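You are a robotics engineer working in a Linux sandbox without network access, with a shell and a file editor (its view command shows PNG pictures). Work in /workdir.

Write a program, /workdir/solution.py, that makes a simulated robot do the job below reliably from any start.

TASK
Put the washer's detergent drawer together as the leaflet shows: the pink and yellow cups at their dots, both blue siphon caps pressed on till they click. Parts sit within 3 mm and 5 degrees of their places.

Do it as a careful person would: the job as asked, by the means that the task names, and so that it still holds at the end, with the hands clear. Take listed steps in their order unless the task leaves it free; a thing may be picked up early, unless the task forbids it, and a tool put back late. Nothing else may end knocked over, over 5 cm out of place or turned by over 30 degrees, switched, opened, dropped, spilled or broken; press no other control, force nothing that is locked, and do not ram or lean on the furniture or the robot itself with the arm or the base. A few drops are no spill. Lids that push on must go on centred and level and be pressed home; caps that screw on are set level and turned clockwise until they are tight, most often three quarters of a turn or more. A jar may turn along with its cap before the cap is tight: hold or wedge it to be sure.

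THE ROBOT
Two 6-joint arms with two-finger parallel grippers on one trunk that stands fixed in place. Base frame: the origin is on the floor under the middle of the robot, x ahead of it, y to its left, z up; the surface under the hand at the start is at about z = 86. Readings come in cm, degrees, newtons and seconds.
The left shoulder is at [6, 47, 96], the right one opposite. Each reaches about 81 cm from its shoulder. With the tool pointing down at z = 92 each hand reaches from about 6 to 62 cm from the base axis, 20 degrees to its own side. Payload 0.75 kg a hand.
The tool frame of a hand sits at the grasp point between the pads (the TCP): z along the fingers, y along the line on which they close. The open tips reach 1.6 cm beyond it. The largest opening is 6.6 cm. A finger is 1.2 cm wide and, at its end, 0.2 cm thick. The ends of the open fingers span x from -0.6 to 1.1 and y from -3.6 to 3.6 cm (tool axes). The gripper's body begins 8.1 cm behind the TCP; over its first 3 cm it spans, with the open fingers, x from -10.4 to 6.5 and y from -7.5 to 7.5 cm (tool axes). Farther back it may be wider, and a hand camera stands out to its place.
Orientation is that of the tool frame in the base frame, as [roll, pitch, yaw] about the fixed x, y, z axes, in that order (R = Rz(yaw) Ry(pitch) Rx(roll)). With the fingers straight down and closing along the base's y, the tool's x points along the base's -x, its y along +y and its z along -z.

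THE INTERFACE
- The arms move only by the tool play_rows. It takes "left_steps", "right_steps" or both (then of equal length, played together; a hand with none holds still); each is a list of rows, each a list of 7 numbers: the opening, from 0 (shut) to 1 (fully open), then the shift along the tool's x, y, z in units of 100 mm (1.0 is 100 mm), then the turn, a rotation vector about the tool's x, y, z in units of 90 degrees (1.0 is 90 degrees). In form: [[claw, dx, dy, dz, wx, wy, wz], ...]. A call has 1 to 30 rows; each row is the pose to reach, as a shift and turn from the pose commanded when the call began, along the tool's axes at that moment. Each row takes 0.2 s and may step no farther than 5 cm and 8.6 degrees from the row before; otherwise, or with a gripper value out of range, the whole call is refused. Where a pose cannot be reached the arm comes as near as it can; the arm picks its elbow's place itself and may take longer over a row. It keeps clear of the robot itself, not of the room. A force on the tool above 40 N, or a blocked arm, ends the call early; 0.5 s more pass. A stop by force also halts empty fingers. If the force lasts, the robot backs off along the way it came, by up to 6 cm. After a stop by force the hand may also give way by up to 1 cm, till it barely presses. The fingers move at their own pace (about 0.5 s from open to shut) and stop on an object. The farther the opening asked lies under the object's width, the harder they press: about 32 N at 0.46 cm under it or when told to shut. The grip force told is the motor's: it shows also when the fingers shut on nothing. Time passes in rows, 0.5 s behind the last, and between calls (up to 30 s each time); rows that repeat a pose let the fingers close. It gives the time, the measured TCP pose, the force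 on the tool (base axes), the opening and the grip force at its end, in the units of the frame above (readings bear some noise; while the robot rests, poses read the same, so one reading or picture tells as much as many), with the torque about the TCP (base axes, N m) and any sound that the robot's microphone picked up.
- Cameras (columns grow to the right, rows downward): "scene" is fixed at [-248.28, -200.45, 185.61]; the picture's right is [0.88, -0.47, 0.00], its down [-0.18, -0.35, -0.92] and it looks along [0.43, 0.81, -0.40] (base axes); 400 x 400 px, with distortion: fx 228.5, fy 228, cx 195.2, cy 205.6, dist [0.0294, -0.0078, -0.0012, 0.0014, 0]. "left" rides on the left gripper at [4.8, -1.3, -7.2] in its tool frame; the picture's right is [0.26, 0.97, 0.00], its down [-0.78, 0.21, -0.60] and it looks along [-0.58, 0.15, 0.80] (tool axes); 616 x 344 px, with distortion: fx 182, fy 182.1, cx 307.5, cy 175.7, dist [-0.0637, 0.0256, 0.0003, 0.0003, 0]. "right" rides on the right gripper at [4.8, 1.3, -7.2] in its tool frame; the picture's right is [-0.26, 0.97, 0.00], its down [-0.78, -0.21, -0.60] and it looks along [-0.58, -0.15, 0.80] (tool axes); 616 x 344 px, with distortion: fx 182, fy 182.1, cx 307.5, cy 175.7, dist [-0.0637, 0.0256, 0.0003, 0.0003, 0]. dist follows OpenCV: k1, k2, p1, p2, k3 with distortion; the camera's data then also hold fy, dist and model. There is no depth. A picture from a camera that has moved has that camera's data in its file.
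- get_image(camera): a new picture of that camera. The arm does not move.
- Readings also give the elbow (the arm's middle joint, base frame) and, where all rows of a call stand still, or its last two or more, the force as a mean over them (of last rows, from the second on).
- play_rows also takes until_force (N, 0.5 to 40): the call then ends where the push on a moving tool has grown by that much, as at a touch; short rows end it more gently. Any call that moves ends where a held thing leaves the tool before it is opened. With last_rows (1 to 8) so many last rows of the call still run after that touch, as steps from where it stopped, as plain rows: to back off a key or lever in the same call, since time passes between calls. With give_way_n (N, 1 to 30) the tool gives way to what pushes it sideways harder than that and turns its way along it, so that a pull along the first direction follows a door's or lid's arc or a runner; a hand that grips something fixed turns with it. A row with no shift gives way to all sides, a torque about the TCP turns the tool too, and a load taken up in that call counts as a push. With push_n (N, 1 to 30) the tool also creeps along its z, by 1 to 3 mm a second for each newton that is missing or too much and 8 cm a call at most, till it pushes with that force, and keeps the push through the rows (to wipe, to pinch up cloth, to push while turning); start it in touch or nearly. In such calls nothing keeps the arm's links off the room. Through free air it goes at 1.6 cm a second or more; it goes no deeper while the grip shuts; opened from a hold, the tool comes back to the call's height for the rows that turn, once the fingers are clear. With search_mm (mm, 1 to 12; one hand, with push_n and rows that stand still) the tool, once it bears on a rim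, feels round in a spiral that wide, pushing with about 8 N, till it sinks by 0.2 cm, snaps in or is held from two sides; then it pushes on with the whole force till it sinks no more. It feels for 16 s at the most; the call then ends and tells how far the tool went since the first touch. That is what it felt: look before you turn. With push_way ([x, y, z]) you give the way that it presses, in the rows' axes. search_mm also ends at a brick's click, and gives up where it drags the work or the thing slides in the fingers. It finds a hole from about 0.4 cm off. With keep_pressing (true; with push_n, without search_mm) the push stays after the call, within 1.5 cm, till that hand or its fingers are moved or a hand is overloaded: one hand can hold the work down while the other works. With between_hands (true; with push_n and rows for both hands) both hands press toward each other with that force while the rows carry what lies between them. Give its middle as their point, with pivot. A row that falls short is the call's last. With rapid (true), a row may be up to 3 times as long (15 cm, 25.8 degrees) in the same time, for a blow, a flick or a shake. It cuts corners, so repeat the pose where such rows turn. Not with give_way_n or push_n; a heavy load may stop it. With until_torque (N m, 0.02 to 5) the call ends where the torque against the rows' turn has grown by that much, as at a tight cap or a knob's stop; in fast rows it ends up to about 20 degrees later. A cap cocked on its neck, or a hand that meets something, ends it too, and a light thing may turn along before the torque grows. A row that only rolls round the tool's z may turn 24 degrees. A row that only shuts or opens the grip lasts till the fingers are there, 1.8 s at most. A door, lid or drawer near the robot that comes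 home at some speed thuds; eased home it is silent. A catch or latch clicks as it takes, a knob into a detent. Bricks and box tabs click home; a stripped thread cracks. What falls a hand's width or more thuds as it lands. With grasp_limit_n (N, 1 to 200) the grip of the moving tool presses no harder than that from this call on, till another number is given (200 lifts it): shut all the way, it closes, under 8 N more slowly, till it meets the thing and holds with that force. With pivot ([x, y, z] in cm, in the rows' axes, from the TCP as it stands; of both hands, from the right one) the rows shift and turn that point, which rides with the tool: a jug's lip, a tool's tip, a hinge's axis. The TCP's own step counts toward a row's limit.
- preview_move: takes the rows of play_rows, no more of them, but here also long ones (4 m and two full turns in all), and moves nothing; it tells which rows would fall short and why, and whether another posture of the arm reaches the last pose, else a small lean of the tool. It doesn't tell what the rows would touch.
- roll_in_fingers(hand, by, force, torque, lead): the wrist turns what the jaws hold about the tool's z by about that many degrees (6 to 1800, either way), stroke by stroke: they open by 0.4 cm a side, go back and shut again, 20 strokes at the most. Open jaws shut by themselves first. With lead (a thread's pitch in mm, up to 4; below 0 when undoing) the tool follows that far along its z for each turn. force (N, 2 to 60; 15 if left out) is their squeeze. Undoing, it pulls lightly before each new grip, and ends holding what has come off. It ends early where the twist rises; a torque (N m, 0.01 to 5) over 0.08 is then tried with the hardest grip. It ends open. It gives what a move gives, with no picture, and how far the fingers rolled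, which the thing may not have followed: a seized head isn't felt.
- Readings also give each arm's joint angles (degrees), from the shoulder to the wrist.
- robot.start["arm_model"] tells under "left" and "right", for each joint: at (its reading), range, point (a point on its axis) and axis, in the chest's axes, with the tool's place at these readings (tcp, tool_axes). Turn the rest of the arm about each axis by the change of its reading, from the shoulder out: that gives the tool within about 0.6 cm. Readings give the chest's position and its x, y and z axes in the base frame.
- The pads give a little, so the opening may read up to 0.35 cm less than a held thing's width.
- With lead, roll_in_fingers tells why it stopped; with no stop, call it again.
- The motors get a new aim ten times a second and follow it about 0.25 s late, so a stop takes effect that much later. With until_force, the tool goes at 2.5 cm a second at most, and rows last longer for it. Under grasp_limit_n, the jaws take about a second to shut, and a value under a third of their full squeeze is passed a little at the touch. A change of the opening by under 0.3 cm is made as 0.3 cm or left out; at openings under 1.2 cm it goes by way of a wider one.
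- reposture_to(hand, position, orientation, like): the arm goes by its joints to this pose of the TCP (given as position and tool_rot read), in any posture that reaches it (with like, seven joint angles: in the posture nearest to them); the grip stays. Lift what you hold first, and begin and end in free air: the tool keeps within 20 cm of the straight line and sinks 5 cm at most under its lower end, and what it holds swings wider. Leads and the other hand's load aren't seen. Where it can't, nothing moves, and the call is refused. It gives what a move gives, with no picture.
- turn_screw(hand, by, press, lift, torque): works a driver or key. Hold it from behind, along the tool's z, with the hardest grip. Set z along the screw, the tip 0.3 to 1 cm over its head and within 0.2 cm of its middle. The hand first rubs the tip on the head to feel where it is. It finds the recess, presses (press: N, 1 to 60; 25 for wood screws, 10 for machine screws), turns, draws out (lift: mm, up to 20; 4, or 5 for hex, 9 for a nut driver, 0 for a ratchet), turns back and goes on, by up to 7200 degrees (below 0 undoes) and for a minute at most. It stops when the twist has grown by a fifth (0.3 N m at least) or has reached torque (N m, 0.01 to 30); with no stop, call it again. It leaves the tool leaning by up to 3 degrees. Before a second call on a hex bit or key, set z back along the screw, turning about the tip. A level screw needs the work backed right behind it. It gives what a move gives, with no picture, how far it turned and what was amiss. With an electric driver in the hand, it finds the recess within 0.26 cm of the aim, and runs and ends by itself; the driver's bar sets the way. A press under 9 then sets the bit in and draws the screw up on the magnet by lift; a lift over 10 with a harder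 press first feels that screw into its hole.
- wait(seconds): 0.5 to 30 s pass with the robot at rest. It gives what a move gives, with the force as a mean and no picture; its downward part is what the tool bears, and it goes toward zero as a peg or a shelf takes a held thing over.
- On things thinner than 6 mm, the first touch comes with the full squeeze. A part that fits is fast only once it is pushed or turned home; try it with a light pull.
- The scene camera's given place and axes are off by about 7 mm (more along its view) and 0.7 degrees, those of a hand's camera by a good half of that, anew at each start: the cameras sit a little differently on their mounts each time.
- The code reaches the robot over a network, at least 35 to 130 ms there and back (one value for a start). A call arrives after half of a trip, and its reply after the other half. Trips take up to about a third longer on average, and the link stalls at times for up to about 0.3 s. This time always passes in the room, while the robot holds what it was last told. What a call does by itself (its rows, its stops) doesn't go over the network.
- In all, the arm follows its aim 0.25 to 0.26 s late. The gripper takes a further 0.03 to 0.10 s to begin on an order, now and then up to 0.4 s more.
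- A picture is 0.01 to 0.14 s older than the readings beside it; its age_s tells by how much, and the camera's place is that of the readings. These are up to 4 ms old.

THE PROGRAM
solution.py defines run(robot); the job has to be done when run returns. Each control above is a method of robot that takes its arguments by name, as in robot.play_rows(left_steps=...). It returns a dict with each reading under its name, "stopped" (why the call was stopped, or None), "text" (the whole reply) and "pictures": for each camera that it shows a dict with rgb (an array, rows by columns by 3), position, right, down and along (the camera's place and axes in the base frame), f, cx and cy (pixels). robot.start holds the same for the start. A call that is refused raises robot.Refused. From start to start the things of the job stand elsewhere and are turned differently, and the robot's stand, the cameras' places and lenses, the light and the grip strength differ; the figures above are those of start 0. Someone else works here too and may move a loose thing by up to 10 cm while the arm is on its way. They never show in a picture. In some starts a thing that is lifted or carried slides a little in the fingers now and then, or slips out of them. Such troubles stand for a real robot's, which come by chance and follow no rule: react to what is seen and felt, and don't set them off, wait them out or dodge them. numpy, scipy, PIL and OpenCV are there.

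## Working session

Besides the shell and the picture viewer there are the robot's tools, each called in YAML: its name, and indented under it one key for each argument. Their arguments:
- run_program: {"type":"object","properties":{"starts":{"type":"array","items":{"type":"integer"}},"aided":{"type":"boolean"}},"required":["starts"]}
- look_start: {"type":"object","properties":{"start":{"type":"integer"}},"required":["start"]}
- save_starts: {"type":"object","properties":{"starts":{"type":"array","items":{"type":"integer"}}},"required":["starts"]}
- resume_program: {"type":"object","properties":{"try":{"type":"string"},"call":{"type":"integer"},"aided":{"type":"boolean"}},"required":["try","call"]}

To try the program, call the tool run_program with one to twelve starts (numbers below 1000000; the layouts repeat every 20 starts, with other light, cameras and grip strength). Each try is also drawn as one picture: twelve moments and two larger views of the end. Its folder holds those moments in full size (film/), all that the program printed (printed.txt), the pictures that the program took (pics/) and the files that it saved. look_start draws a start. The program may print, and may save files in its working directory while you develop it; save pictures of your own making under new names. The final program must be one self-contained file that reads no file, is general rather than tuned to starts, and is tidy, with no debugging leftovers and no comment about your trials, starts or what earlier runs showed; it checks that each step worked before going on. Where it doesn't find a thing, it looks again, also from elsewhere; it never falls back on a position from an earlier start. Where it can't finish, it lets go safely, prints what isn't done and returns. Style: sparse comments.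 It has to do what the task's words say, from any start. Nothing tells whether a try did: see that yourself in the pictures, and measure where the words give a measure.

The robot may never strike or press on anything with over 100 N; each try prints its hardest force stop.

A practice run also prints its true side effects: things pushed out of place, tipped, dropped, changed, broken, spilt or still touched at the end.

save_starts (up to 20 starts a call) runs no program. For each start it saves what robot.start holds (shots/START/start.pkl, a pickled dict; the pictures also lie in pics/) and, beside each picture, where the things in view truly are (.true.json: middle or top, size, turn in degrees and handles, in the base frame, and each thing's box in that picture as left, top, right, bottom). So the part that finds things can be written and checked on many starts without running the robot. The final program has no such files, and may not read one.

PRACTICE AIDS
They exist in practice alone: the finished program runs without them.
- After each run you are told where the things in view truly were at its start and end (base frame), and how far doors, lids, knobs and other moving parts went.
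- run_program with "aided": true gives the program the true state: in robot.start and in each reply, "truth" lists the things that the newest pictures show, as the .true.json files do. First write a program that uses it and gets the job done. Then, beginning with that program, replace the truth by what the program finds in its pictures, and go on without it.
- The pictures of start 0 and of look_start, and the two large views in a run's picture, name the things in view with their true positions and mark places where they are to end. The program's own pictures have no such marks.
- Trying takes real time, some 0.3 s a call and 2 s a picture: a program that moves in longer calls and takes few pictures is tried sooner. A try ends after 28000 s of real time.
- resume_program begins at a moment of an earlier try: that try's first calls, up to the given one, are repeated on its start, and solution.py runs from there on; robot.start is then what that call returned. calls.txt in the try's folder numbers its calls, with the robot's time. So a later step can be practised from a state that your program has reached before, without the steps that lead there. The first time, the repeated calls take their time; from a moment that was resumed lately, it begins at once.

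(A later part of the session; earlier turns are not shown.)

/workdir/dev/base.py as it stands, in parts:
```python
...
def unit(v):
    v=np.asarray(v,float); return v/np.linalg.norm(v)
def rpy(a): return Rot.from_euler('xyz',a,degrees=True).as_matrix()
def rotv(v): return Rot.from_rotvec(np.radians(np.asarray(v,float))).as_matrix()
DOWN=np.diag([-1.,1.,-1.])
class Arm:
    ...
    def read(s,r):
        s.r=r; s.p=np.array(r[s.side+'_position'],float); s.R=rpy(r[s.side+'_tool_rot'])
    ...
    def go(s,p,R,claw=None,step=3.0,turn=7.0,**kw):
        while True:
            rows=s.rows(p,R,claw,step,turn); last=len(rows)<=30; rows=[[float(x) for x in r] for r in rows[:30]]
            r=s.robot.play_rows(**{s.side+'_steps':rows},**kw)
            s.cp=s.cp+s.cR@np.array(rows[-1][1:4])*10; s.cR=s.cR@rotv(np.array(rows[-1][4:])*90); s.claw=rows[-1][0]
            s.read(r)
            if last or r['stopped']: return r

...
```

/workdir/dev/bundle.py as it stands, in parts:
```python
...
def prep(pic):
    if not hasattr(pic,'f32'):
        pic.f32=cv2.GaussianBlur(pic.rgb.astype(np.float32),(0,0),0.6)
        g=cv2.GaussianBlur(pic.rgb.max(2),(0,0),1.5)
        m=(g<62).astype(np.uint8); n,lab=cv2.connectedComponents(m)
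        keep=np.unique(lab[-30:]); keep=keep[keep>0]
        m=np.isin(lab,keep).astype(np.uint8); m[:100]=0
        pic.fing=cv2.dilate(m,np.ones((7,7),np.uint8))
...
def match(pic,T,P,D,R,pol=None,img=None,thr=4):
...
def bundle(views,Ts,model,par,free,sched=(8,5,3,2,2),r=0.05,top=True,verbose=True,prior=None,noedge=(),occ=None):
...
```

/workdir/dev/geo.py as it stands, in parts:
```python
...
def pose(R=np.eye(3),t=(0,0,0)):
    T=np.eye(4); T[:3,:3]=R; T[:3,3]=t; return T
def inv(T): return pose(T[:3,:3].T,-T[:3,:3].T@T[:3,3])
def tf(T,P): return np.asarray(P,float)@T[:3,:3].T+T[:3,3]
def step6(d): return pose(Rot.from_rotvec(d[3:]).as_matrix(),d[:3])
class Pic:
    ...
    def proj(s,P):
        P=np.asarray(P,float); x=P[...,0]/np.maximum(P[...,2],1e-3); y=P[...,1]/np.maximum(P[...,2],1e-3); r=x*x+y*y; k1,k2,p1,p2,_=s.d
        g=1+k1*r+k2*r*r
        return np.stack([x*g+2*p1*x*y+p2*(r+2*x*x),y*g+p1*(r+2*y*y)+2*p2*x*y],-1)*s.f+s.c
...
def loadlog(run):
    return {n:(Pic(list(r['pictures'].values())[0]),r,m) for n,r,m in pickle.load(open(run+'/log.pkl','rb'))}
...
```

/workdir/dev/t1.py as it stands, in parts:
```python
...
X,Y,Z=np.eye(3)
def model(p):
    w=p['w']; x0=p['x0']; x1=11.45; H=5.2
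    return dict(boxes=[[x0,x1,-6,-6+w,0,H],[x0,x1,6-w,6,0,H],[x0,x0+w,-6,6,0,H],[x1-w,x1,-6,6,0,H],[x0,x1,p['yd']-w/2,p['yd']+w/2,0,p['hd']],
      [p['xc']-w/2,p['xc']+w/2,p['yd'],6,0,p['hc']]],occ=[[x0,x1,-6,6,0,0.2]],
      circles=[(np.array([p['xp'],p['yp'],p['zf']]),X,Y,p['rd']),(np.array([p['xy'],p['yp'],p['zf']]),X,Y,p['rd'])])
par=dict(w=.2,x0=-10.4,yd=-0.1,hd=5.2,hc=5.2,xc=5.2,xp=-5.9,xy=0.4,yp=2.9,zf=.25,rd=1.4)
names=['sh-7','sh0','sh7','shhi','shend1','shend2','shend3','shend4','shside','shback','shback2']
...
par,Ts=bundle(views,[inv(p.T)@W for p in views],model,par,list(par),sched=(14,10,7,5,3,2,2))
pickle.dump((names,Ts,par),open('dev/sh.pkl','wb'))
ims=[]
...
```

View /workdir/dev/v.png

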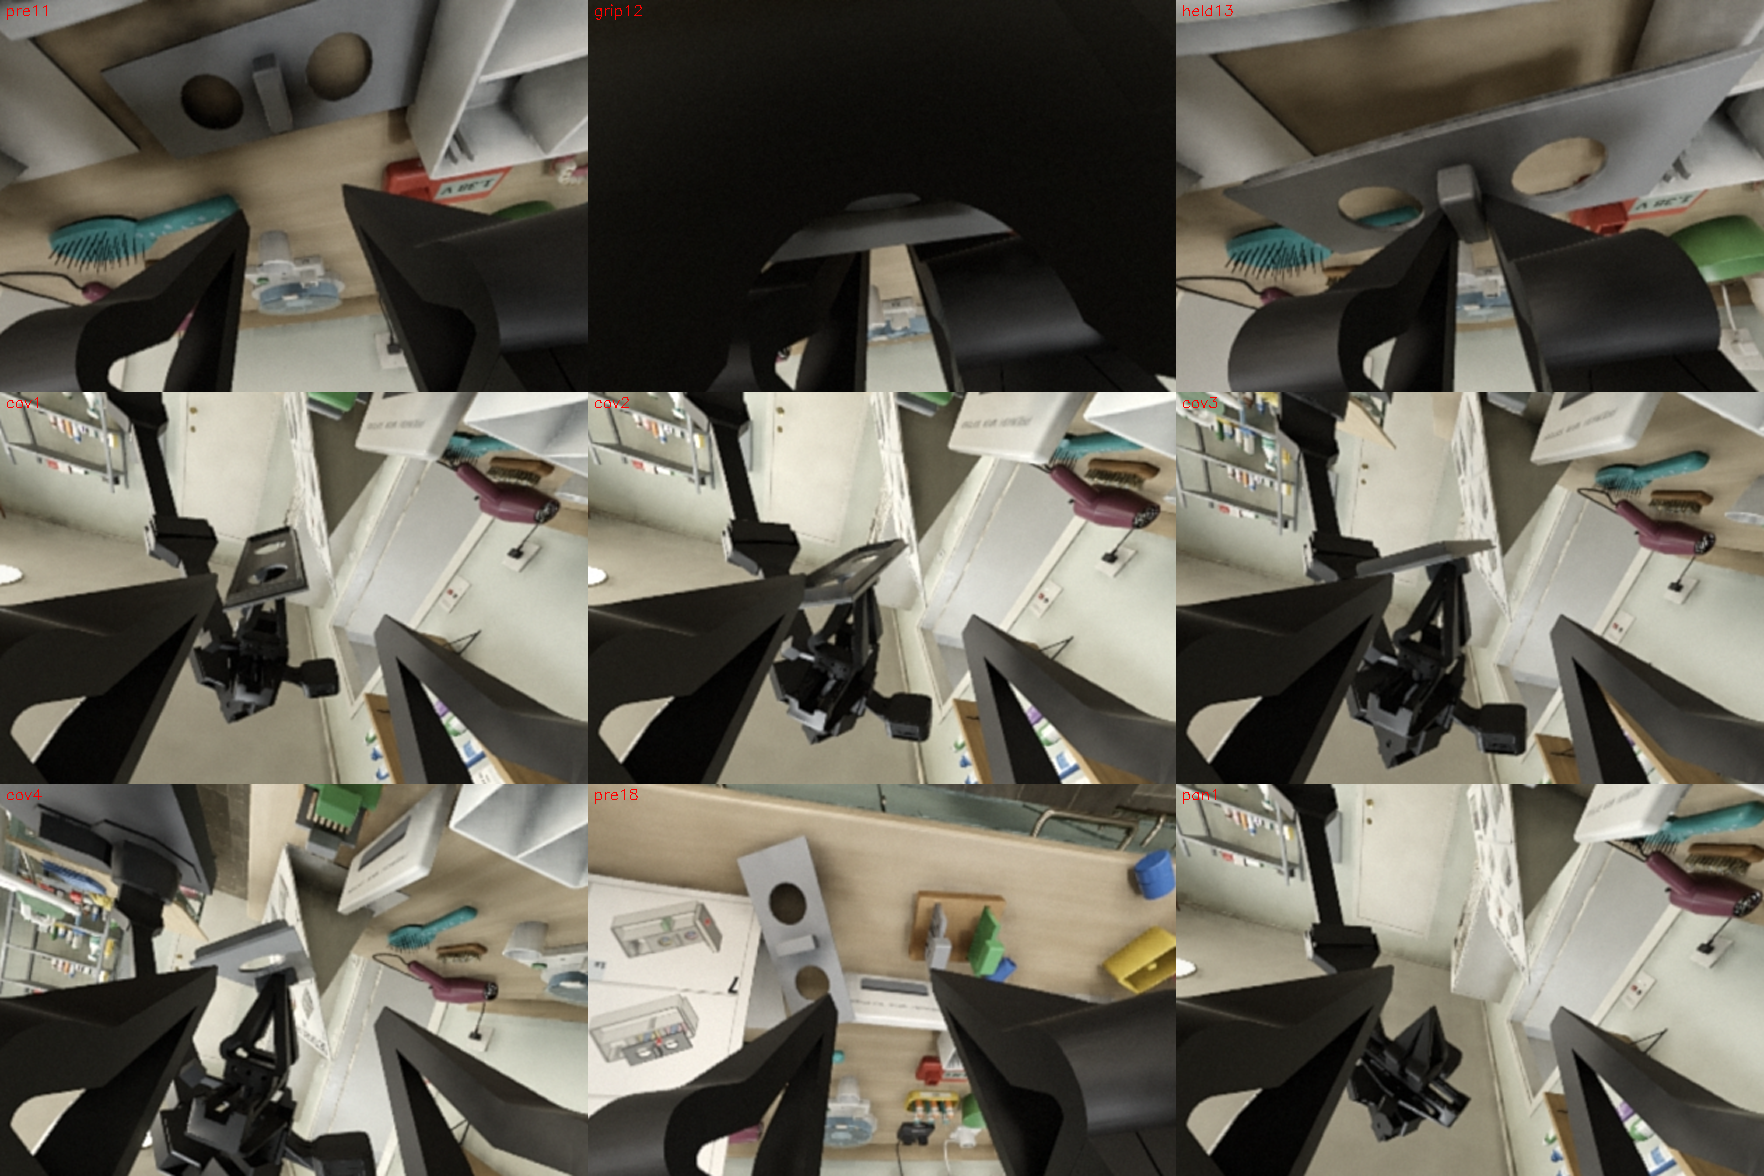

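```bash
cd /workdir; cat > dev/e1.py <<'EOF'
def run(robot):
    L=Arm(robot,'left'); R=Arm(robot,'right')
    log=[]
    def snap(a,name):
        r=robot.get_image(camera=a.side); log.append((name,r,a.r))
    def rep(a,s):
        print(s,'err',(a.p-a.cp).round(2),Rot.from_matrix(a.R@a.cR.T).as_rotvec(degrees=True).round(1),a.r[a.side+'_wrist_force'],a.r[a.side+'_joint angles'],a.r['stopped'])
    def tool(yaw,tilt): return rotv([0,0,yaw])@rotv([0,-tilt,0])@DOWN
    L.cp=np.array([30.08,18.74,108.6]); L.cR=DOWN.copy()
    print(robot.preview_move(left_steps=[[1,0,0,.5,0,0,0],[1,-4,0,.5,0,0,0]]))
    Rt=tool(0,5); p=np.array([47,22,96.])
    L.go(p,Rt); rep(L,'0'); snap(L,'s0')
    for ax in range(3):
        for k,d in enumerate([.1,.1,.1,.1,.2,.2,-.1,-.1,-.1,-.1,-.2,-.2]):
            L.go(L.cp+np.eye(3)[ax]*d,Rt); print(ax,d,(L.cp-p).round(2),(L.p-p).round(2),L.r['left_tool_rot'],L.r['left_wrist_force'])
            if k in (5,11): snap(L,f'st{ax}_{k}')
    def dither(a,amp,ra,n=8):
        rows=[]
        for k in range(n):
            f=(1-k/n)*(-1)**k
            rows+= [[a.claw,*(a.cR.T@np.array([1,.3,.6])*amp*f/10),*(a.cR.T@np.array([1,.6,1])*ra*f/90)]]*2
        rows.append([a.claw,0,0,0,0,0,0])
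        a.read(robot.play_rows(left_steps=[[float(x) for x in r] for r in rows]))
    for k,d in enumerate(([3,0,0],[-3,0,0],[0,3,0],[0,-3,0],[0,0,3])):
        L.go(p+d,Rt); L.go(p,Rt); rep(L,f'from{d}'); snap(L,f'fr{k}')
        L.read(robot.wait(seconds=2)); rep(L,'   wait')
        dither(L,.7,2); rep(L,'   dith'); snap(L,f'di{k}')
    L.go([40,36,96],tool(0,0)); L.go([40,36,89],tool(0,0),claw=0); rep(L,'low')
    r=L.go([40,36,85.5],tool(0,0),step=.3,until_force=4); print(r['text']); rep(L,'touch')
    r=robot.play_rows(left_steps=[[0,0,0,0,0,0,0]]*3); L.read(r); rep(L,'still')
    for k in range(4):
        r=robot.play_rows(left_steps=[[0,0,0,.03,0,0,0]]*3); L.read(r); rep(L,'press')
    r=robot.play_rows(left_steps=[[0,0,0,-.15,0,0,0],[0,0,0,-.3,0,0,0]]); L.read(r); rep(L,'up')
    r=robot.play_rows(left_steps=[[0,0,0,0,0,0,0]]*15,push_n=10); print(r['text']); L.read(r); rep(L,'push')
    r=robot.play_rows(left_steps=[[0,0,0,0,0,0,0]]*3); L.read(r); rep(L,'still')
    r=robot.play_rows(left_steps=[[0,0,0,0,0,0,0]]*5,push_n=10,search_mm=4); print(r['text'][-700:]); L.read(r); rep(L,'search')
    r=robot.play_rows(left_steps=[[0,0,0,-.15,0,0,0],[0,0,0,-.3,0,0,0]]); L.read(r); rep(L,'up')
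    for k,c in enumerate((0,.1,.2,.3,.5,.75,1)):
        r=robot.play_rows(left_steps=[[c,0,0,0,0,0,0]]*3); L.read(r); print(c,r['left_width'],r['left_grip_force']); snap(L,f'cl{k}')
    pickle.dump(log,open('log.pkl','wb'))
EOF
cat dev/base.py dev/e1.py > solution.py
```

```text
(no output)
```

run_program:
  starts: [0]

```text
start 0: the program ran to its end; ended at 121 s after 102 calls; force stops 0; side effects: none; picture: runs/007_start0/film.png
truly, at the start (base frame, cm): detergent drawer shell middle [48.5, 22.6, 88.6], turned 88.0 degrees; softener cup middle [34.9, 24.5, 87.7], turned 176.0 degrees; bleach cup middle [33.2, 16.6, 87.7], turned -88.0 degrees; liquid gate middle [36.2, -11.6, 89.4], turned -114.0 degrees; strainer plate middle [34.4, -15.8, 89.4], turned -114.0 degrees; cup cover middle [52.3, -8.6, 87.2], turned -95.0 degrees; front panel middle [44.2, -10.3, 89.5], turned 2.0 degrees; siphon cap middle [32.1, 9.7, 86.9], turned -28.0 degrees; siphon cap middle [36.7, -0.5, 86.9], turned -27.0 degrees; drying block middle [35.3, -13.7, 86.8], turned -114.0 degrees; bath thermometer middle [60.0, 30.6, 86.8], turned -90.0 degrees; battery tester middle [62.0, -1.0, 87.9], turned -90.0 degrees; denture middle [63.8, 12.2, 86.7], turned -75.0 degrees; detergent drawer leaflet middle [43.4, -43.7, 99.3], turned -90.0 degrees; top middle right bench drawer middle [49.0, 8.4, 71.1], slid to 0.0 (shut 0.0, open 36.8); brush head middle [73.8, 20.0, 107.5], turned to -0.0 degrees (shut 0.0, open 360.0)
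truly, at the end (base frame, cm): detergent drawer shell middle [48.5, 22.6, 88.6], turned 88.0 degrees; softener cup middle [34.9, 24.5, 87.7], turned 176.0 degrees; bleach cup middle [33.2, 16.6, 87.7], turned -88.0 degrees; liquid gate middle [36.2, -11.6, 89.4], turned -114.0 degrees; strainer plate middle [34.4, -15.8, 89.4], turned -114.0 degrees; cup cover middle [52.3, -8.6, 87.2], turned -95.0 degrees; front panel middle [44.2, -10.3, 89.5], turned 2.0 degrees; siphon cap middle [32.1, 9.7, 86.9], turned -28.0 degrees; siphon cap middle [36.7, -0.5, 86.9], turned -27.0 degrees; bath thermometer middle [60.0, 30.6, 86.8], turned -90.0 degrees; drying block middle [35.3, -13.7, 86.8], turned -114.0 degrees; water jug middle [63.6, 45.2, 94.0], turned -150.0 degrees; top middle left bench drawer middle [49.0, 56.6, 71.1], slid to 0.0 (shut 0.0, open 36.8); rinse cup middle [74.0, 31.5, 91.0], turned -90.0 degrees; top middle right bench drawer middle [49.0, 8.4, 71.1], slid to 0.0 (shut 0.0, open 36.8); toothbrush button middle [73.3, 20.0, 96.0], slid to -0.0 (shut 0.0, open 0.4)
truly, parts that move: top middle right bench drawer slides from 0 (shut) to 368 (open) mm: 0 at the start, 0 to 0 on the way, 0 at the end; brush head turns from 0 (shut) to 360 (open) degrees: -0 at the start, -0 to -0 on the way, -0 at the end; thermometer button slides from 0 (shut) to 4 (open) mm: -0 at the start, -0 to -0 on the way, -0 at the end; toothbrush button slides from 0 (shut) to 4 (open) mm: -0 at the start, -0 to -0 on the way, -0 at the end; top middle left bench drawer slides from 0 (shut) to 368 (open) mm: 0 at the start, 0 to 0 on the way, 0 at the end
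, 18.1] None
press err [-0.16 -0.02  2.08] [ 0.2  0.4 -0. ] [-2.0, 0.5, 8.3] [18.1, 9.9, 0.0, 114.6, -0.1, 56.0, 18.1] None
press err [-0.15 -0.02  2.07] [ 0.2  0.4 -0. ] [-4.2, 2.2, 14.5] [18.1, 9.9, 0.0, 114.6, -0.1, 56.0, 18.1] None
press err [-0.14 -0.01  2.07] [0.2 0.3 0.1] [-6.9, 3.1, 22.1] [18.1, 9.9, 0.0, 114.6, -0.1, 55.9, 18.1] None
up err [-0.65  0.1   3.15] [0.7 2.1 0.1] [-0.4, -1.3, -1.1] [18.1, 9.0, 0.0, 113.4, 0.0, 59.8, 18.1] None
time_s: 91.5
left_position: [39.88, 35.95, 87.59]
left_tool_rot: [179.9, -0.3, -179.9]
left_wrist_force: [-1.5, -0.3, 8.4]
left_mean force: [-1.63, 0.45, 7.48]
left_wrist_torque: [-0.02, 0.13, 0.0]
left_width: 0.0
left_grip_force: 25.0
left_joint angles: [18.1, 9.9, 0.0, 114.6, 0.0, 55.9, 18.1]
left_elbow: [16.5, 43.6, 124.48]
right_position: [28.25, -6.1, 108.03]
right_tool_rot: [-179.1, -0.6, -179.6]
right_wrist_force: [-0.3, 0.1, 0.0]
right_mean force: [0.15, -0.08, -0.05]
right_wrist_torque: [-0.01, 0.0, -0.03]
right_width: 6.6
right_grip_force: 0.0
right_joint angles: [61.4, 24.4, 0.0, 51.9, 0.1, 104.9, 61.0]
right_elbow: [14.49, -31.39, 120.9]
left joints allow a turn about the tool's z of: [190.0, -150.0]
chest position: [0.01, 0.01, 96.0]
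chest axes: [[1.0, 0.0, 0.0001], [0.0, 1.0, 0.0001], [-0.0001, -0.0001, 1.0]]
push err [-0.12 -0.05  2.09] [0.1 0.3 0.1] [-1.5, -0.3, 8.4] [18.1, 9.9, 0.0, 114.6, 0.0, 55.9, 18.1] None
still err [-0.12 -0.05  2.09] [0.1 0.3 0.1] [-1.8, 0.2, 9.7] [18.1, 9.9, 0.0, 114.6, 0.0, 55.9, 18.1] None
.02]
left_width: 0.0
left_grip_force: 25.1
left_joint angles: [17.0, 10.3, 0.0, 114.1, 0.4, 57.0, 16.2]
left_elbow: [16.68, 43.7, 124.49]
right_position: [28.25, -6.1, 108.04]
right_tool_rot: [-179.1, -0.6, -179.6]
right_wrist_force: [-0.8, -0.2, 0.7]
right_mean force: [0.06, 0.02, 0.01]
right_wrist_torque: [0.01, 0.02, 0.02]
right_width: 6.6
right_grip_force: 0.0
right_joint angles: [61.4, 24.4, 0.0, 51.9, 0.1, 104.9, 61.0]
right_elbow: [14.49, -31.39, 120.9]
left joints allow a turn about the tool's z of: [190.0, -160.0]
the left tool went since the first touch: [0.06, 0.56, 0.0]
chest position: [0.0, 0.01, 96.0]
chest axes: [[1.0, 0.0, 0.0002], [0.0, 1.0, 0.0001], [-0.0002, -0.0001, 1.0]]
search err [-0.08  0.5   2.1 ] [ 0.1  1.4 -0.5] [-5.8, 0.1, 7.1] [17.0, 10.3, 0.0, 114.1, 0.4, 57.0, 16.2] None
up err [0.05 0.74 4.05] [ 0.4  1.9 -0.3] [-0.6, 0.3, -0.4] [16.7, 8.7, 0.0, 111.9, 0.2, 61.4, 16.2] None
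0 0.0 25.0
0.1 0.6 0.0
0.2 1.3 0.1
0.3 2.0 0.0
0.5 3.3 0.0
0.75 4.9 0.0
1 6.6 0.1
```

```bash
cd /workdir; head -82 runs/007_start0/printed.txt | cut -c1-700 | grep -v '^right\|^chest'; cat > dev/t3.py <<'EOF'
from bundle import *
import sys
log=loadlog('runs/007_start0')
W=pose(rotv([0,0,88]),[48.5,22.6,86])
X,Y,Z=np.eye(3)
src=open('dev/t1.py').read(); exec(src[src.index('def model'):src.index('par=dict')])
_,_,par=pickle.load(open('dev/sh.pkl','rb'))
C=None
for n,(p,r,m) in log.items():
    if n.startswith('cl'): continue
    _,(T,)=bundle([p],[inv(p.T)@W if C is None else C@inv(p.T)@W],model,par,[],sched=(14,10,7,5,3,2) if C is None else (5,3,2),verbose=False)
    C=T@inv(W)@p.T
    Tt=pose(rpy(m['left_tool_rot']),m['left_position']); true=W@inv(T)@inv(p.T)@Tt
    print(n,Tt[:3,3],'true-read',(true-Tt)[:3,3].round(2),Rot.from_matrix(true[:3,:3]@Tt[:3,:3].T).as_rotvec(degrees=True).round(2))
EOF
python3 dev/t3.py
```

```text
{'stopped': None, 'text': 'left hand would fall short: row 2 (row 2: the arm is stretched; short by 18.1 cm and 0.0 degrees; no clear posture reaches the last pose from here)', 'left hand would fall short': 'row 2 (row 2: the arm is stretched; short by 18.1 cm and 0.0 degrees; no clear posture reaches the last pose from here)', 'pictures': {}}
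0 err [-0.61  0.04 -0.66] [ 0.9  1.6 -0. ] [-1.7, 1.6, 0.0] [32.8, 23.1, 0.0, 78.4, -2.7, 76.1, 33.3] None
0 0.1 [0.1 0.  0. ] [-0.47 -0.02 -0.66] [179.2, 3.6, 179.8] [-2.8, 1.6, -1.2]
0 0.1 [0.2 0.  0. ] [-0.3  -0.05 -0.63] [179.2, 3.7, 179.7] [-3.2, 0.7, 0.0]
0 0.1 [0.3 0.  0. ] [-0.18 -0.04 -0.6 ] [179.2, 3.7, 179.7] [-2.5, 1.5, -0.1]
0 0.1 [0.4 0.  0. ] [-0.14  0.01 -0.62] [179.2, 3.6, 179.7] [-1.8, 0.2, -1.6]
0 0.2 [0.6 0.  0. ] [ 0.08 -0.06 -0.62] [179.2, 3.6, 179.7] [-1.4, 1.3, -1.3]
0 0.2 [0.8 0.  0. ] [ 0.34  0.   -0.63] [179.2, 3.6, 179.7] [-2.6, 1.1, -1.2]
0 -0.1 [0.7 0.  0. ] [ 0.36  0.   -0.63] [179.2, 3.7, 179.7] [-1.3, 0.5, 0.0]
0 -0.1 [0.6 0.  0. ] [ 0.36  0.   -0.63] [179.2, 3.7, 179.7] [-0.1, 0.4, 0.9]
0 -0.1 [0.5 0.  0. ] [ 0.39 -0.01 -0.64] [179.2, 3.7, 179.7] [0.7, -0.3, 1.0]
0 -0.1 [0.4 0.  0. ] [ 0.36  0.01 -0.7 ] [179.2, 3.7, 179.7] [1.8, -0.6, 0.0]
0 -0.2 [0.2 0.  0. ] [ 0.22  0.11 -0.93] [179.0, 3.4, 179.7] [2.4, -1.3, 0.0]
0 -0.2 [0. 0. 0.] [ 0.09  0.2  -1.24] [178.8, 3.1, 179.7] [2.3, -0.4, 0.2]
1 0.1 [0.  0.1 0. ] [ 0.06  0.21 -1.27] [178.8, 3.1, 179.7] [3.1, -2.0, -0.1]
1 0.1 [0.  0.2 0. ] [-0.05  0.26 -1.35] [178.8, 3.0, 179.7] [2.9, -2.3, -0.6]
1 0.1 [0.  0.3 0. ] [-0.1   0.29 -1.37] [178.8, 3.1, 179.7] [3.4, -1.8, -0.2]
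1 0.1 [0.  0.4 0. ] [-0.12  0.32 -1.26] [178.9, 3.2, 179.7] [3.0, -2.2, 0.3]
1 0.2 [0.  0.6 0. ] [-0.17  0.35 -1.32] [178.8, 3.1, 179.7] [1.8, -2.6, -0.4]
1 0.2 [0.  0.8 0. ] [-0.17  0.53 -1.32] [178.8, 3.1, 179.7] [3.3, -1.6, 0.6]
1 -0.1 [0.  0.7 0. ] [-0.18  0.54 -1.32] [178.8, 3.1, 179.7] [1.4, -2.8, 0.1]
1 -0.1 [0.  0.6 0. ] [-0.18  0.55 -1.31] [178.8, 3.1, 179.7] [1.9, -0.8, 0.2]
1 -0.1 [0.  0.5 0. ] [-0.18  0.56 -1.3 ] [178.8, 3.1, 179.7] [1.1, -1.3, -0.4]
1 -0.1 [0.  0.4 0. ] [-0.19  0.56 -1.29] [178.8, 3.1, 179.7] [1.8, -0.8, -0.8]
1 -0.2 [0.  0.2 0. ] [-0.23  0.56 -1.28] [178.7, 3.0, 179.7] [-0.4, -0.2, -1.6]
1 -0.2 [0. 0. 0.] [-0.18  0.44 -1.03] [178.9, 3.2, 179.7] [-1.3, 1.0, -1.1]
2 0.1 [0.  0.  0.1] [-0.17  0.42 -1.01] [178.9, 3.2, 179.7] [-0.5, 1.3, -1.1]
2 0.1 [0.  0.  0.2] [-0.22  0.45 -0.99] [178.8, 3.0, 179.7] [-1.4, 1.1, -1.3]
2 0.1 [0.  0.  0.3] [-0.2   0.43 -0.84] [178.8, 3.1, 179.7] [-1.2, 1.7, -1.2]
2 0.1 [0.  0.  0.4] [-0.19  0.41 -0.78] [178.8, 3.1, 179.7] [-0.9, 1.4, -1.1]
2 0.2 [0.  0.  0.6] [-0.24  0.44 -0.76] [178.7, 2.9, 179.7] [-0.2, 0.9, 0.1]
2 0.2 [0.  0.  0.8] [-0.17  0.41 -0.52] [178.7, 3.0, 179.7] [-0.4, 1.3, -0.9]
2 -0.1 [0.  0.  0.7] [-0.16  0.4  -0.5 ] [178.7, 3.0, 179.7] [0.6, -0.2, -1.0]
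2 -0.1 [0.  0.  0.6] [-0.13  0.37 -0.49] [178.8, 3.1, 179.7] [1.1, -0.8, -0.2]
2 -0.1 [0.  0.  0.5] [-0.12  0.32 -0.48] [178.9, 3.2, 179.7] [0.9, -0.5, -0.8]
2 -0.1 [0.  0.  0.4] [-0.09  0.3  -0.47] [178.9, 3.3, 179.7] [-0.1, 0.0, -0.3]
2 -0.2 [0.  0.  0.2] [ 0.01  0.22 -0.45] [179.1, 3.6, 179.7] [1.8, 0.2, -0.1]
2 -0.2 [0. 0. 0.] [ 0.05  0.22 -0.56] [179.2, 3.8, 179.7] [1.4, -0.5, 0.6]
from[3, 0, 0] err [ 0.05  0.05 -1.27] [ 1.2  1.9 -0.4] [2.3, -2.5, 0.1] [32.4, 24.7, 0.0, 77.0, -2.7, 76.4, 32.5] None
   wait err [-0.12  0.08 -1.36] [ 1.2  2.  -0.4] [3.2, -2.0, 0.7] [32.4, 24.5, 0.0, 77.5, -2.7, 76.1, 32.5] None
   dith err [-0.08  0.04 -0.78] [ 0.7  1.2 -0. ] [1.4, -0.1, 0.7] [32.5, 23.7, 0.0, 77.7, -2.7, 75.8, 32.9] None
from[-3, 0, 0] err [-0.46  0.12 -0.61] [0.9 1.1 0.1] [-3.1, 1.4, -0.5] [32.7, 23.0, 0.0, 78.5, -2.9, 75.8, 33.4] None
   wait err [-0.3   0.05 -0.56] [0.8 1.  0.1] [-1.7, 1.0, -0.5] [32.7, 23.2, 0.0, 78.1, -2.9, 75.9, 33.4] None
   dith err [-0.21 -0.05 -0.96] [ 0.7  1.3 -0.1] [0.1, 0.2, -0.8] [32.6, 23.7, 0.0, 78.0, -2.6, 75.5, 33.0] None
from[0, 3, 0] err [-0.41  0.3  -0.59] [ 0.6  1.1 -0.4] [-1.6, 1.5, 0.2] [32.4, 22.8, 0.0, 78.8, -2.6, 75.5, 32.6] None
   wait err [-0.32  0.25 -0.56] [ 0.6  1.1 -0.3] [-1.5, 1.4, -0.6] [32.4, 22.9, 0.0, 78.5, -2.7, 75.6, 32.6] None
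   dith err [-0.05  0.06 -0.73] [ 0.7  1.2 -0. ] [1.5, -0.9, 0.5] [32.4, 23.8, 0.0, 77.5, -2.7, 76.0, 32.8] None
from[0, -3, 0] err [-0.11 -0.06 -1.35] [ 1.1  1.8 -0. ] [2.5, -2.2, -0.5] [32.6, 24.5, 0.0, 77.4, -2.7, 76.0, 33.1] None
   wait err [-0.14 -0.03 -1.35] [ 1.1  1.8 -0. ] [3.8, -2.2, -0.8] [32.6, 24.5, 0.0, 77.6, -2.7, 76.0, 33.1] None
   dith err [-0.18  0.03 -0.81] [ 0.7  1.  -0.2] [0.1, -0.5, 0.2] [32.6, 23.5, 0.0, 78.1, -2.8, 75.5, 32.8] None
from[0, 0, 3] err [-0.07 -0.02 -0.37] [ 0.6  0.8 -0.3] [1.5, -0.5, 0.1] [32.6, 23.3, 0.0, 77.5, -2.8, 75.9, 32.8] None
   wait err [-0.1   0.01 -0.49] [ 0.6  0.8 -0.3] [0.9, -1.1, 1.2] [32.6, 23.3, 0.0, 77.7, -2.8, 75.7, 32.8] None
   dith err [-0.12 -0.02 -0.76] [ 0.7  1.2 -0.2] [-0.3, -0.9, 0.7] [32.6, 23.7, 0.0, 77.7, -2.7, 75.8, 32.9] None
low err [-0.1  -0.1   0.21] [ 0.2  0.2 -0. ] [1.0, -1.3, 0.3] [18.2, 8.3, 0.0, 113.2, -0.1, 58.9, 18.2] None
time_s: 80.9
left_position: [39.7, 35.96, 87.59]
left_tool_rot: [179.7, -0.7, -180.0]
left_wrist_force: [-1.8, 0.5, -0.8]
left_wrist_torque: [-0.02, -0.01, 0.0]
left_width: 0.0
left_grip_force: 24.9
left_joint angles: [18.2, 9.8, 0.0, 114.6, -0.1, 56.3, 18.2]
left_elbow: [16.41, 43.6, 124.5]
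left joints allow a turn about the tool's z of: [190.0, -150.0]
stopped in row 8 (left hand): the force on the tool changed by as much as was asked; the commanded pose now lies on the row's line, as far along as the tool got
touch err [-0.3  -0.04  2.09] [ 0.3  0.7 -0. ] [-1.8, 0.5, -0.8] [18.2, 9.8, 0.0, 114.6, -0.1, 56.3, 18.2] stopped in row 8 (left hand): the force on the tool changed by as much as was asked; the commanded pose now lies on the row's line, as far along as the tool got
still err [-0.31 -0.03  2.09] [ 0.3  0.7 -0. ] [0.2, -0.9, -0.8] [18.1, 9.8, 0.0, 114.6, -0.1, 56.3, 18.2] None
press err [-0.17 -0.02  2.08] [ 0.2  0.4 -0. ] [-0.6, 0.3, 1.8] [18.1, 9.8, 0.0, 114.6, -0.1, 56.0, 18.1] None
press err [-0.16 -0.02  2.08] [ 0.2  0.4 -0. ] [-2.0, 0.5, 8.3] [18.1, 9.9, 0.0, 114.6, -0.1, 56.0, 18.1] None
press err [-0.15 -0.02  2.07] [ 0.2  0.4 -0. ] [-4.2, 2.2, 14.5] [18.1, 9.9, 0.0, 114.6, -0.1, 56.0, 18.1] None
press err [-0.14 -0.01  2.07] [0.2 0.3 0.1] [-6.9, 3.1, 22.1] [18.1, 9.9, 0.0, 114.6, -0.1, 55.9, 18.1] None
up err [-0.65  0.1   3.15] [0.7 2.1 0.1] [-0.4, -1.3, -1.1] [18.1, 9.0, 0.0, 113.4, 0.0, 59.8, 18.1] None
s0 [46.39 22.04 95.34] true-read [-0.04  0.15 -0.01] [-3.07  0.15 -0.68]
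st0_5 [47.34 22.   95.37] true-read [-0.04  0.18 -0.01] [-3.11 -0.05 -0.73]
st0_11 [47.09 22.2  94.76] true-read [-0.03  0.14 -0.01] [-3.01  0.04 -0.68]
st1_5 [46.83 22.53 94.68] true-read [-0.02  0.16 -0.02] [-3.03  0.06 -0.66]
st1_11 [46.82 22.44 94.97] true-read [-0.04  0.14 -0.03] [-3.04  0.07 -0.67]
st2_5 [46.83 22.41 95.48] true-read [-0.03  0.13  0.  ] [-3.02  0.06 -0.73]
st2_11 [47.05 22.22 95.44] true-read [-0.02  0.14  0.01] [-3.04  0.01 -0.73]
fr0 [47.05 22.05 94.73] true-read [-0.03  0.12  0.02] [-3.07  0.03 -0.69]
di0 [46.92 22.04 95.22] true-read [-0.04  0.15 -0.01] [-3.05  0.04 -0.71]
fr1 [46.54 22.12 95.39] true-read [-0.05  0.18 -0.02] [-3.01  0.13 -0.7 ]
di1 [46.79 21.95 95.04] true-read [-0.03  0.13 -0.01] [-3.08  0.05 -0.67]
fr2 [46.59 22.3  95.41] true-read [-0.04  0.15  0.01] [-3.02  0.09 -0.69]
di2 [46.95 22.06 95.27] true-read [-0.03  0.12  0.02] [-3.03  0.03 -0.7 ]
fr3 [46.89 21.94 94.65] true-read [-0.05  0.15 -0.01] [-3.09  0.07 -0.65]
di3 [46.82 22.03 95.19] true-read [-0.05  0.15  0.01] [-3.07  0.06 -0.67]
fr4 [46.93 21.98 95.63] true-read [-0.05  0.14 -0.02] [-2.98  0.05 -0.7 ]
di4 [46.88 21.98 95.24] true-read [-0.03  0.16  0.  ] [-3.04  0.09 -0.7 ]
```

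```bash
cd /workdir
python3 - <<'EOF'
import sys; sys.path.insert(0,'dev')
from geo import *
log=loadlog('runs/007_start0')
ims=[]
for n in ('cl0','cl3','cl4','cl6'):
    im=log[n][0].rgb[90:,:,::-1].astype(np.float32)/255
    ims.append(cv2.resize((im**0.55*255).astype(np.uint8),None,fx=1.4,fy=1.4,interpolation=cv2.INTER_CUBIC))
log=loadlog('runs/006_start11')
b=[cv2.resize(((log[n][0].rgb[y:y+140,x:x+140,::-1]/255)**.6*255).astype(np.uint8),(431,431),interpolation=cv2.INTER_CUBIC) for n,x,y in (('cov1',220,80),('cov2',230,90),('cov3',230,90),('cov4',220,90))]
cv2.imwrite('dev/v.png',np.vstack([np.hstack(ims[:2]),np.hstack(ims[2:]),np.hstack(b)]))
EOF
```

```text
(no output)
```

View /workdir/dev/v.png

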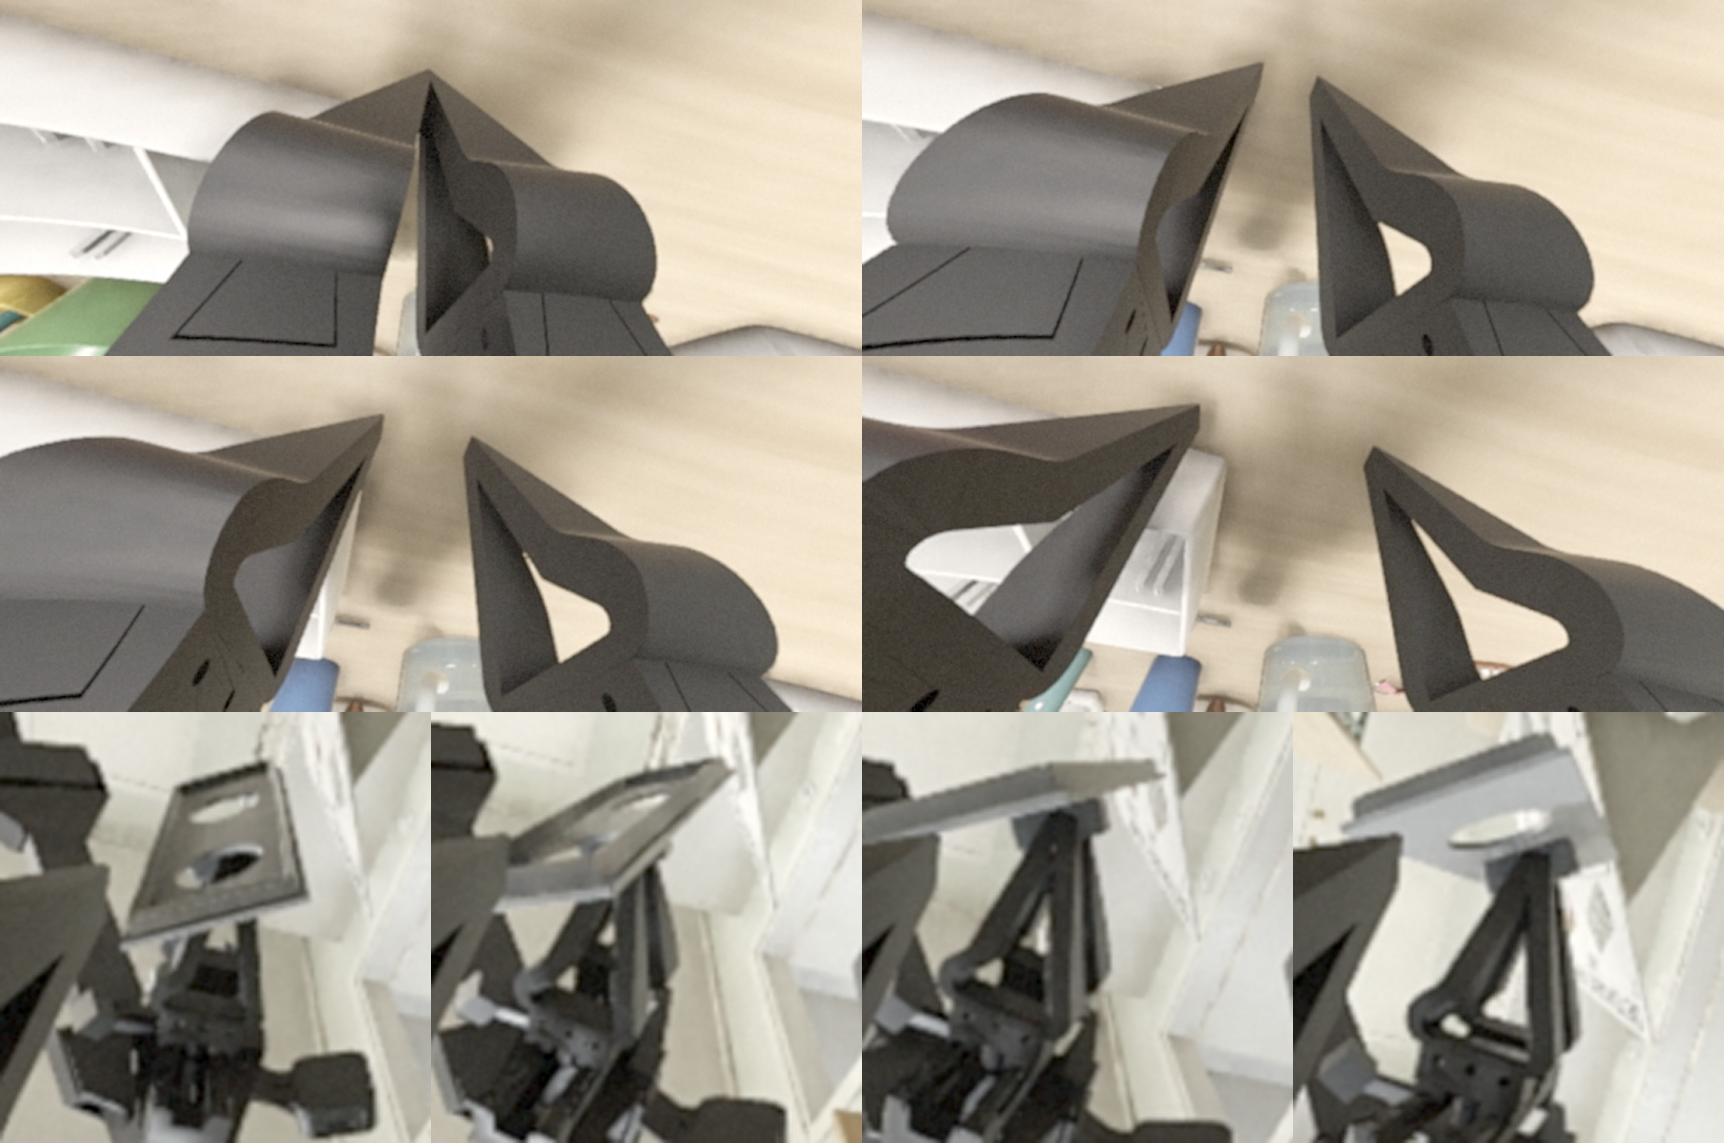

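```bash
cd /workdir; cat > dev/fing.py <<'EOF'
from bundle import *
import json
def nominal(side):
    sg=1 if side=='left' else -1
    return sg
items=[]
log=loadlog('runs/007_start0')
for k in (2,3,4,5,6):
    p,r,m=log[f'cl{k}']; items.append(('L0',p,m['left_width'],inv(p.T)@pose(rpy(m['left_tool_rot']),m['left_position'])))
for s in range(1,20):
    d=pickle.load(open(f'shots/{s}/start.pkl','rb'))
    for c in ('left','right'):
        p=Pic(d['pictures'][c]); items.append((c[0].upper()+str(s),p,d[c+'_width'],inv(p.T)@pose(rpy(d[c+'_tool_rot']),d[c+'_position'])))
for c in 'LR': print(c,np.mean([inv(i[3]) for i in items if i[0][0]==c],0).round(4))
keys=sorted({i[0] for i in items})
names='ax ay bx by tz cx cy dx dy'.split()
g=np.array([.85,.15,-.35,0.0,1.6,-1.5,0,2.7,1.9])
def edges(g,w):
    ax,ay,bx,by,tz,cx,cy,dx,dy=g; P=[];D=[];O=[]
    for s in (-1,1):
        A=np.array([ax,s*(w/2+ay),tz]); A0=np.array([ax,s*(w/2+by),tz]); B=np.array([bx,s*(w/2+by),tz]); C=np.array([cx,s*(w/2+cy),-4]); E=np.array([dx,s*(w/2+dy),-3])
        for a,b,n,t0,t1,o in ((A,E,16,.04,.7,[1,s*1,.5]),(A0,B,6,.25,.75,[0,-s,1]),(B,C,16,.04,.7,[-1,-s,0])):
            t=np.linspace(t0,t1,n)[:,None]; P.append(a+t*(b-a)); D.append(np.tile(unit(b-a),(n,1))); O.append(np.tile(o,(n,1)))
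    return np.vstack(P),np.vstack(D),np.vstack(O)
from scipy.ndimage import distance_transform_edt
off={k:np.zeros(6) for k in keys}
for it,R in enumerate((30,20,12,8,5,3,2,2)):
    obs=[]
    for k,p,w,T in items:
        prep(p); p.fing[:]=0
        if not hasattr(p,'lg'): p.lg=np.log(np.clip(cv2.GaussianBlur(p.rgb.max(2).astype(np.float32),(0,0),.7),25,110))*40
        P,D,O=edges(g,w); ok,q,n,wt=match(p,T@step6(off[k]),P,D,R,O,img=p.lg if R>3 else p.f32.mean(2),thr=6)
        if w<3: ok[16:22]=False; ok[54:60]=False
        obs.append((ok,q[ok],n[ok]))
    def res(x):
        out=[(x[:9]-g)*(1 if it>0 else 30),[(x[4]-1.6)*100,(x[0]-x[2]-1.2)*10,x[3]*0]]
        for (k,p,w,T),(ok,q,n) in zip(items,obs):
            d=x[9+6*keys.index(k):][:6]
            r=((p.proj(tf(T@step6(d),edges(x[:9],w)[0][ok]))-q)*n).sum(1); c=max(.5,R/5)
            out.append(np.sign(r)*c*np.sqrt(np.log1p((r/c)**2)))
        out.append((x[9:].reshape(-1,6)*np.array([1,1,1,40,40,40])*1.0).ravel())
        return np.concatenate(out)
    sol=least_squares(res,np.r_[g,np.concatenate([off[k] for k in keys])],max_nfev=6); g=sol.x[:9]
    off={k:sol.x[9+6*i:][:6] for i,k in enumerate(keys)}
    print(R,np.median(np.abs(sol.fun)).round(3),dict(zip(names,g.round(3).tolist())))
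o=np.array([off[k] for k in keys]); print(o.mean(0).round(3),o.std(0).round(3), np.abs(o).max(0).round(3))
ims=[]
for k,p,w,T in [items[i] for i in (0,2,4,5,6,7,20,21,36)]:
    im=cv2.resize(p.rgb[...,::-1],None,fx=2,fy=2,interpolation=cv2.INTER_CUBIC)
    for u in (p.proj(tf(T@step6(off[k]),edges(g,w)[0]))+.5)*2-.5: cv2.circle(im,(int(round(u[0])),int(round(u[1]))),1,(0,0,255),-1)
    ims.append(im[200:500,330:900])
cv2.imwrite('dev/v.png',np.vstack([np.hstack(ims[i:i+3]) for i in (0,3,6)]))
EOF
time python3 dev/fing.py
```

```text
L [[ 2.5610e-01 -7.7560e-01 -5.7690e-01  4.8626e+00]
 [ 9.6660e-01  2.0570e-01  1.5260e-01 -1.2917e+00]
 [ 3.0000e-04 -5.9670e-01  8.0250e-01 -7.1912e+00]
 [ 0.0000e+00  0.0000e+00  0.0000e+00  1.0000e+00]]
R [[-2.5590e-01 -7.7570e-01 -5.7690e-01  4.8253e+00]
 [ 9.6670e-01 -2.0540e-01 -1.5260e-01  1.2793e+00]
 [-1.0000e-04 -5.9680e-01  8.0240e-01 -7.2014e+00]
 [ 0.0000e+00  0.0000e+00  0.0000e+00  1.0000e+00]]
30 0.297 {'ax': 0.972, 'ay': 0.28, 'bx': 0.01, 'by': 0.095, 'tz': 1.626, 'cx': -1.448, 'cy': 0.463, 'dx': 2.153, 'dy': 1.965}
20 0.159 {'ax': 0.785, 'ay': 0.373, 'bx': -0.088, 'by': 0.053, 'tz': 1.6, 'cx': -2.189, 'cy': 0.644, 'dx': 1.738, 'dy': 2.309}
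12 0.153 {'ax': 0.748, 'ay': 0.384, 'bx': -0.123, 'by': 0.055, 'tz': 1.6, 'cx': -2.243, 'cy': 0.656, 'dx': 1.684, 'dy': 2.382}
8 0.151 {'ax': 0.745, 'ay': 0.388, 'bx': -0.122, 'by': 0.051, 'tz': 1.6, 'cx': -2.237, 'cy': 0.649, 'dx': 1.677, 'dy': 2.399}
5 0.151 {'ax': 0.748, 'ay': 0.389, 'bx': -0.117, 'by': 0.046, 'tz': 1.6, 'cx': -2.204, 'cy': 0.629, 'dx': 1.678, 'dy': 2.402}
3 0.099 {'ax': 0.796, 'ay': 0.36, 'bx': -0.137, 'by': 0.012, 'tz': 1.6, 'cx': -2.179, 'cy': 0.58, 'dx': 1.716, 'dy': 2.351}
2 0.099 {'ax': 0.803, 'ay': 0.35, 'bx': -0.131, 'by': 0.007, 'tz': 1.6, 'cx': -2.157, 'cy': 0.569, 'dx': 1.729, 'dy': 2.323}
2 0.096 {'ax': 0.804, 'ay': 0.352, 'bx': -0.129, 'by': 0.007, 'tz': 1.6, 'cx': -2.146, 'cy': 0.564, 'dx': 1.732, 'dy': 2.318}
[ 0.001 -0.045  0.048  0.002  0.     0.   ] [0.317 0.277 0.417 0.005 0.004 0.005] [0.716 0.714 1.28  0.012 0.008 0.014]
real	1m23.139s
user	1m32.290s
sys	0m0.420s
```

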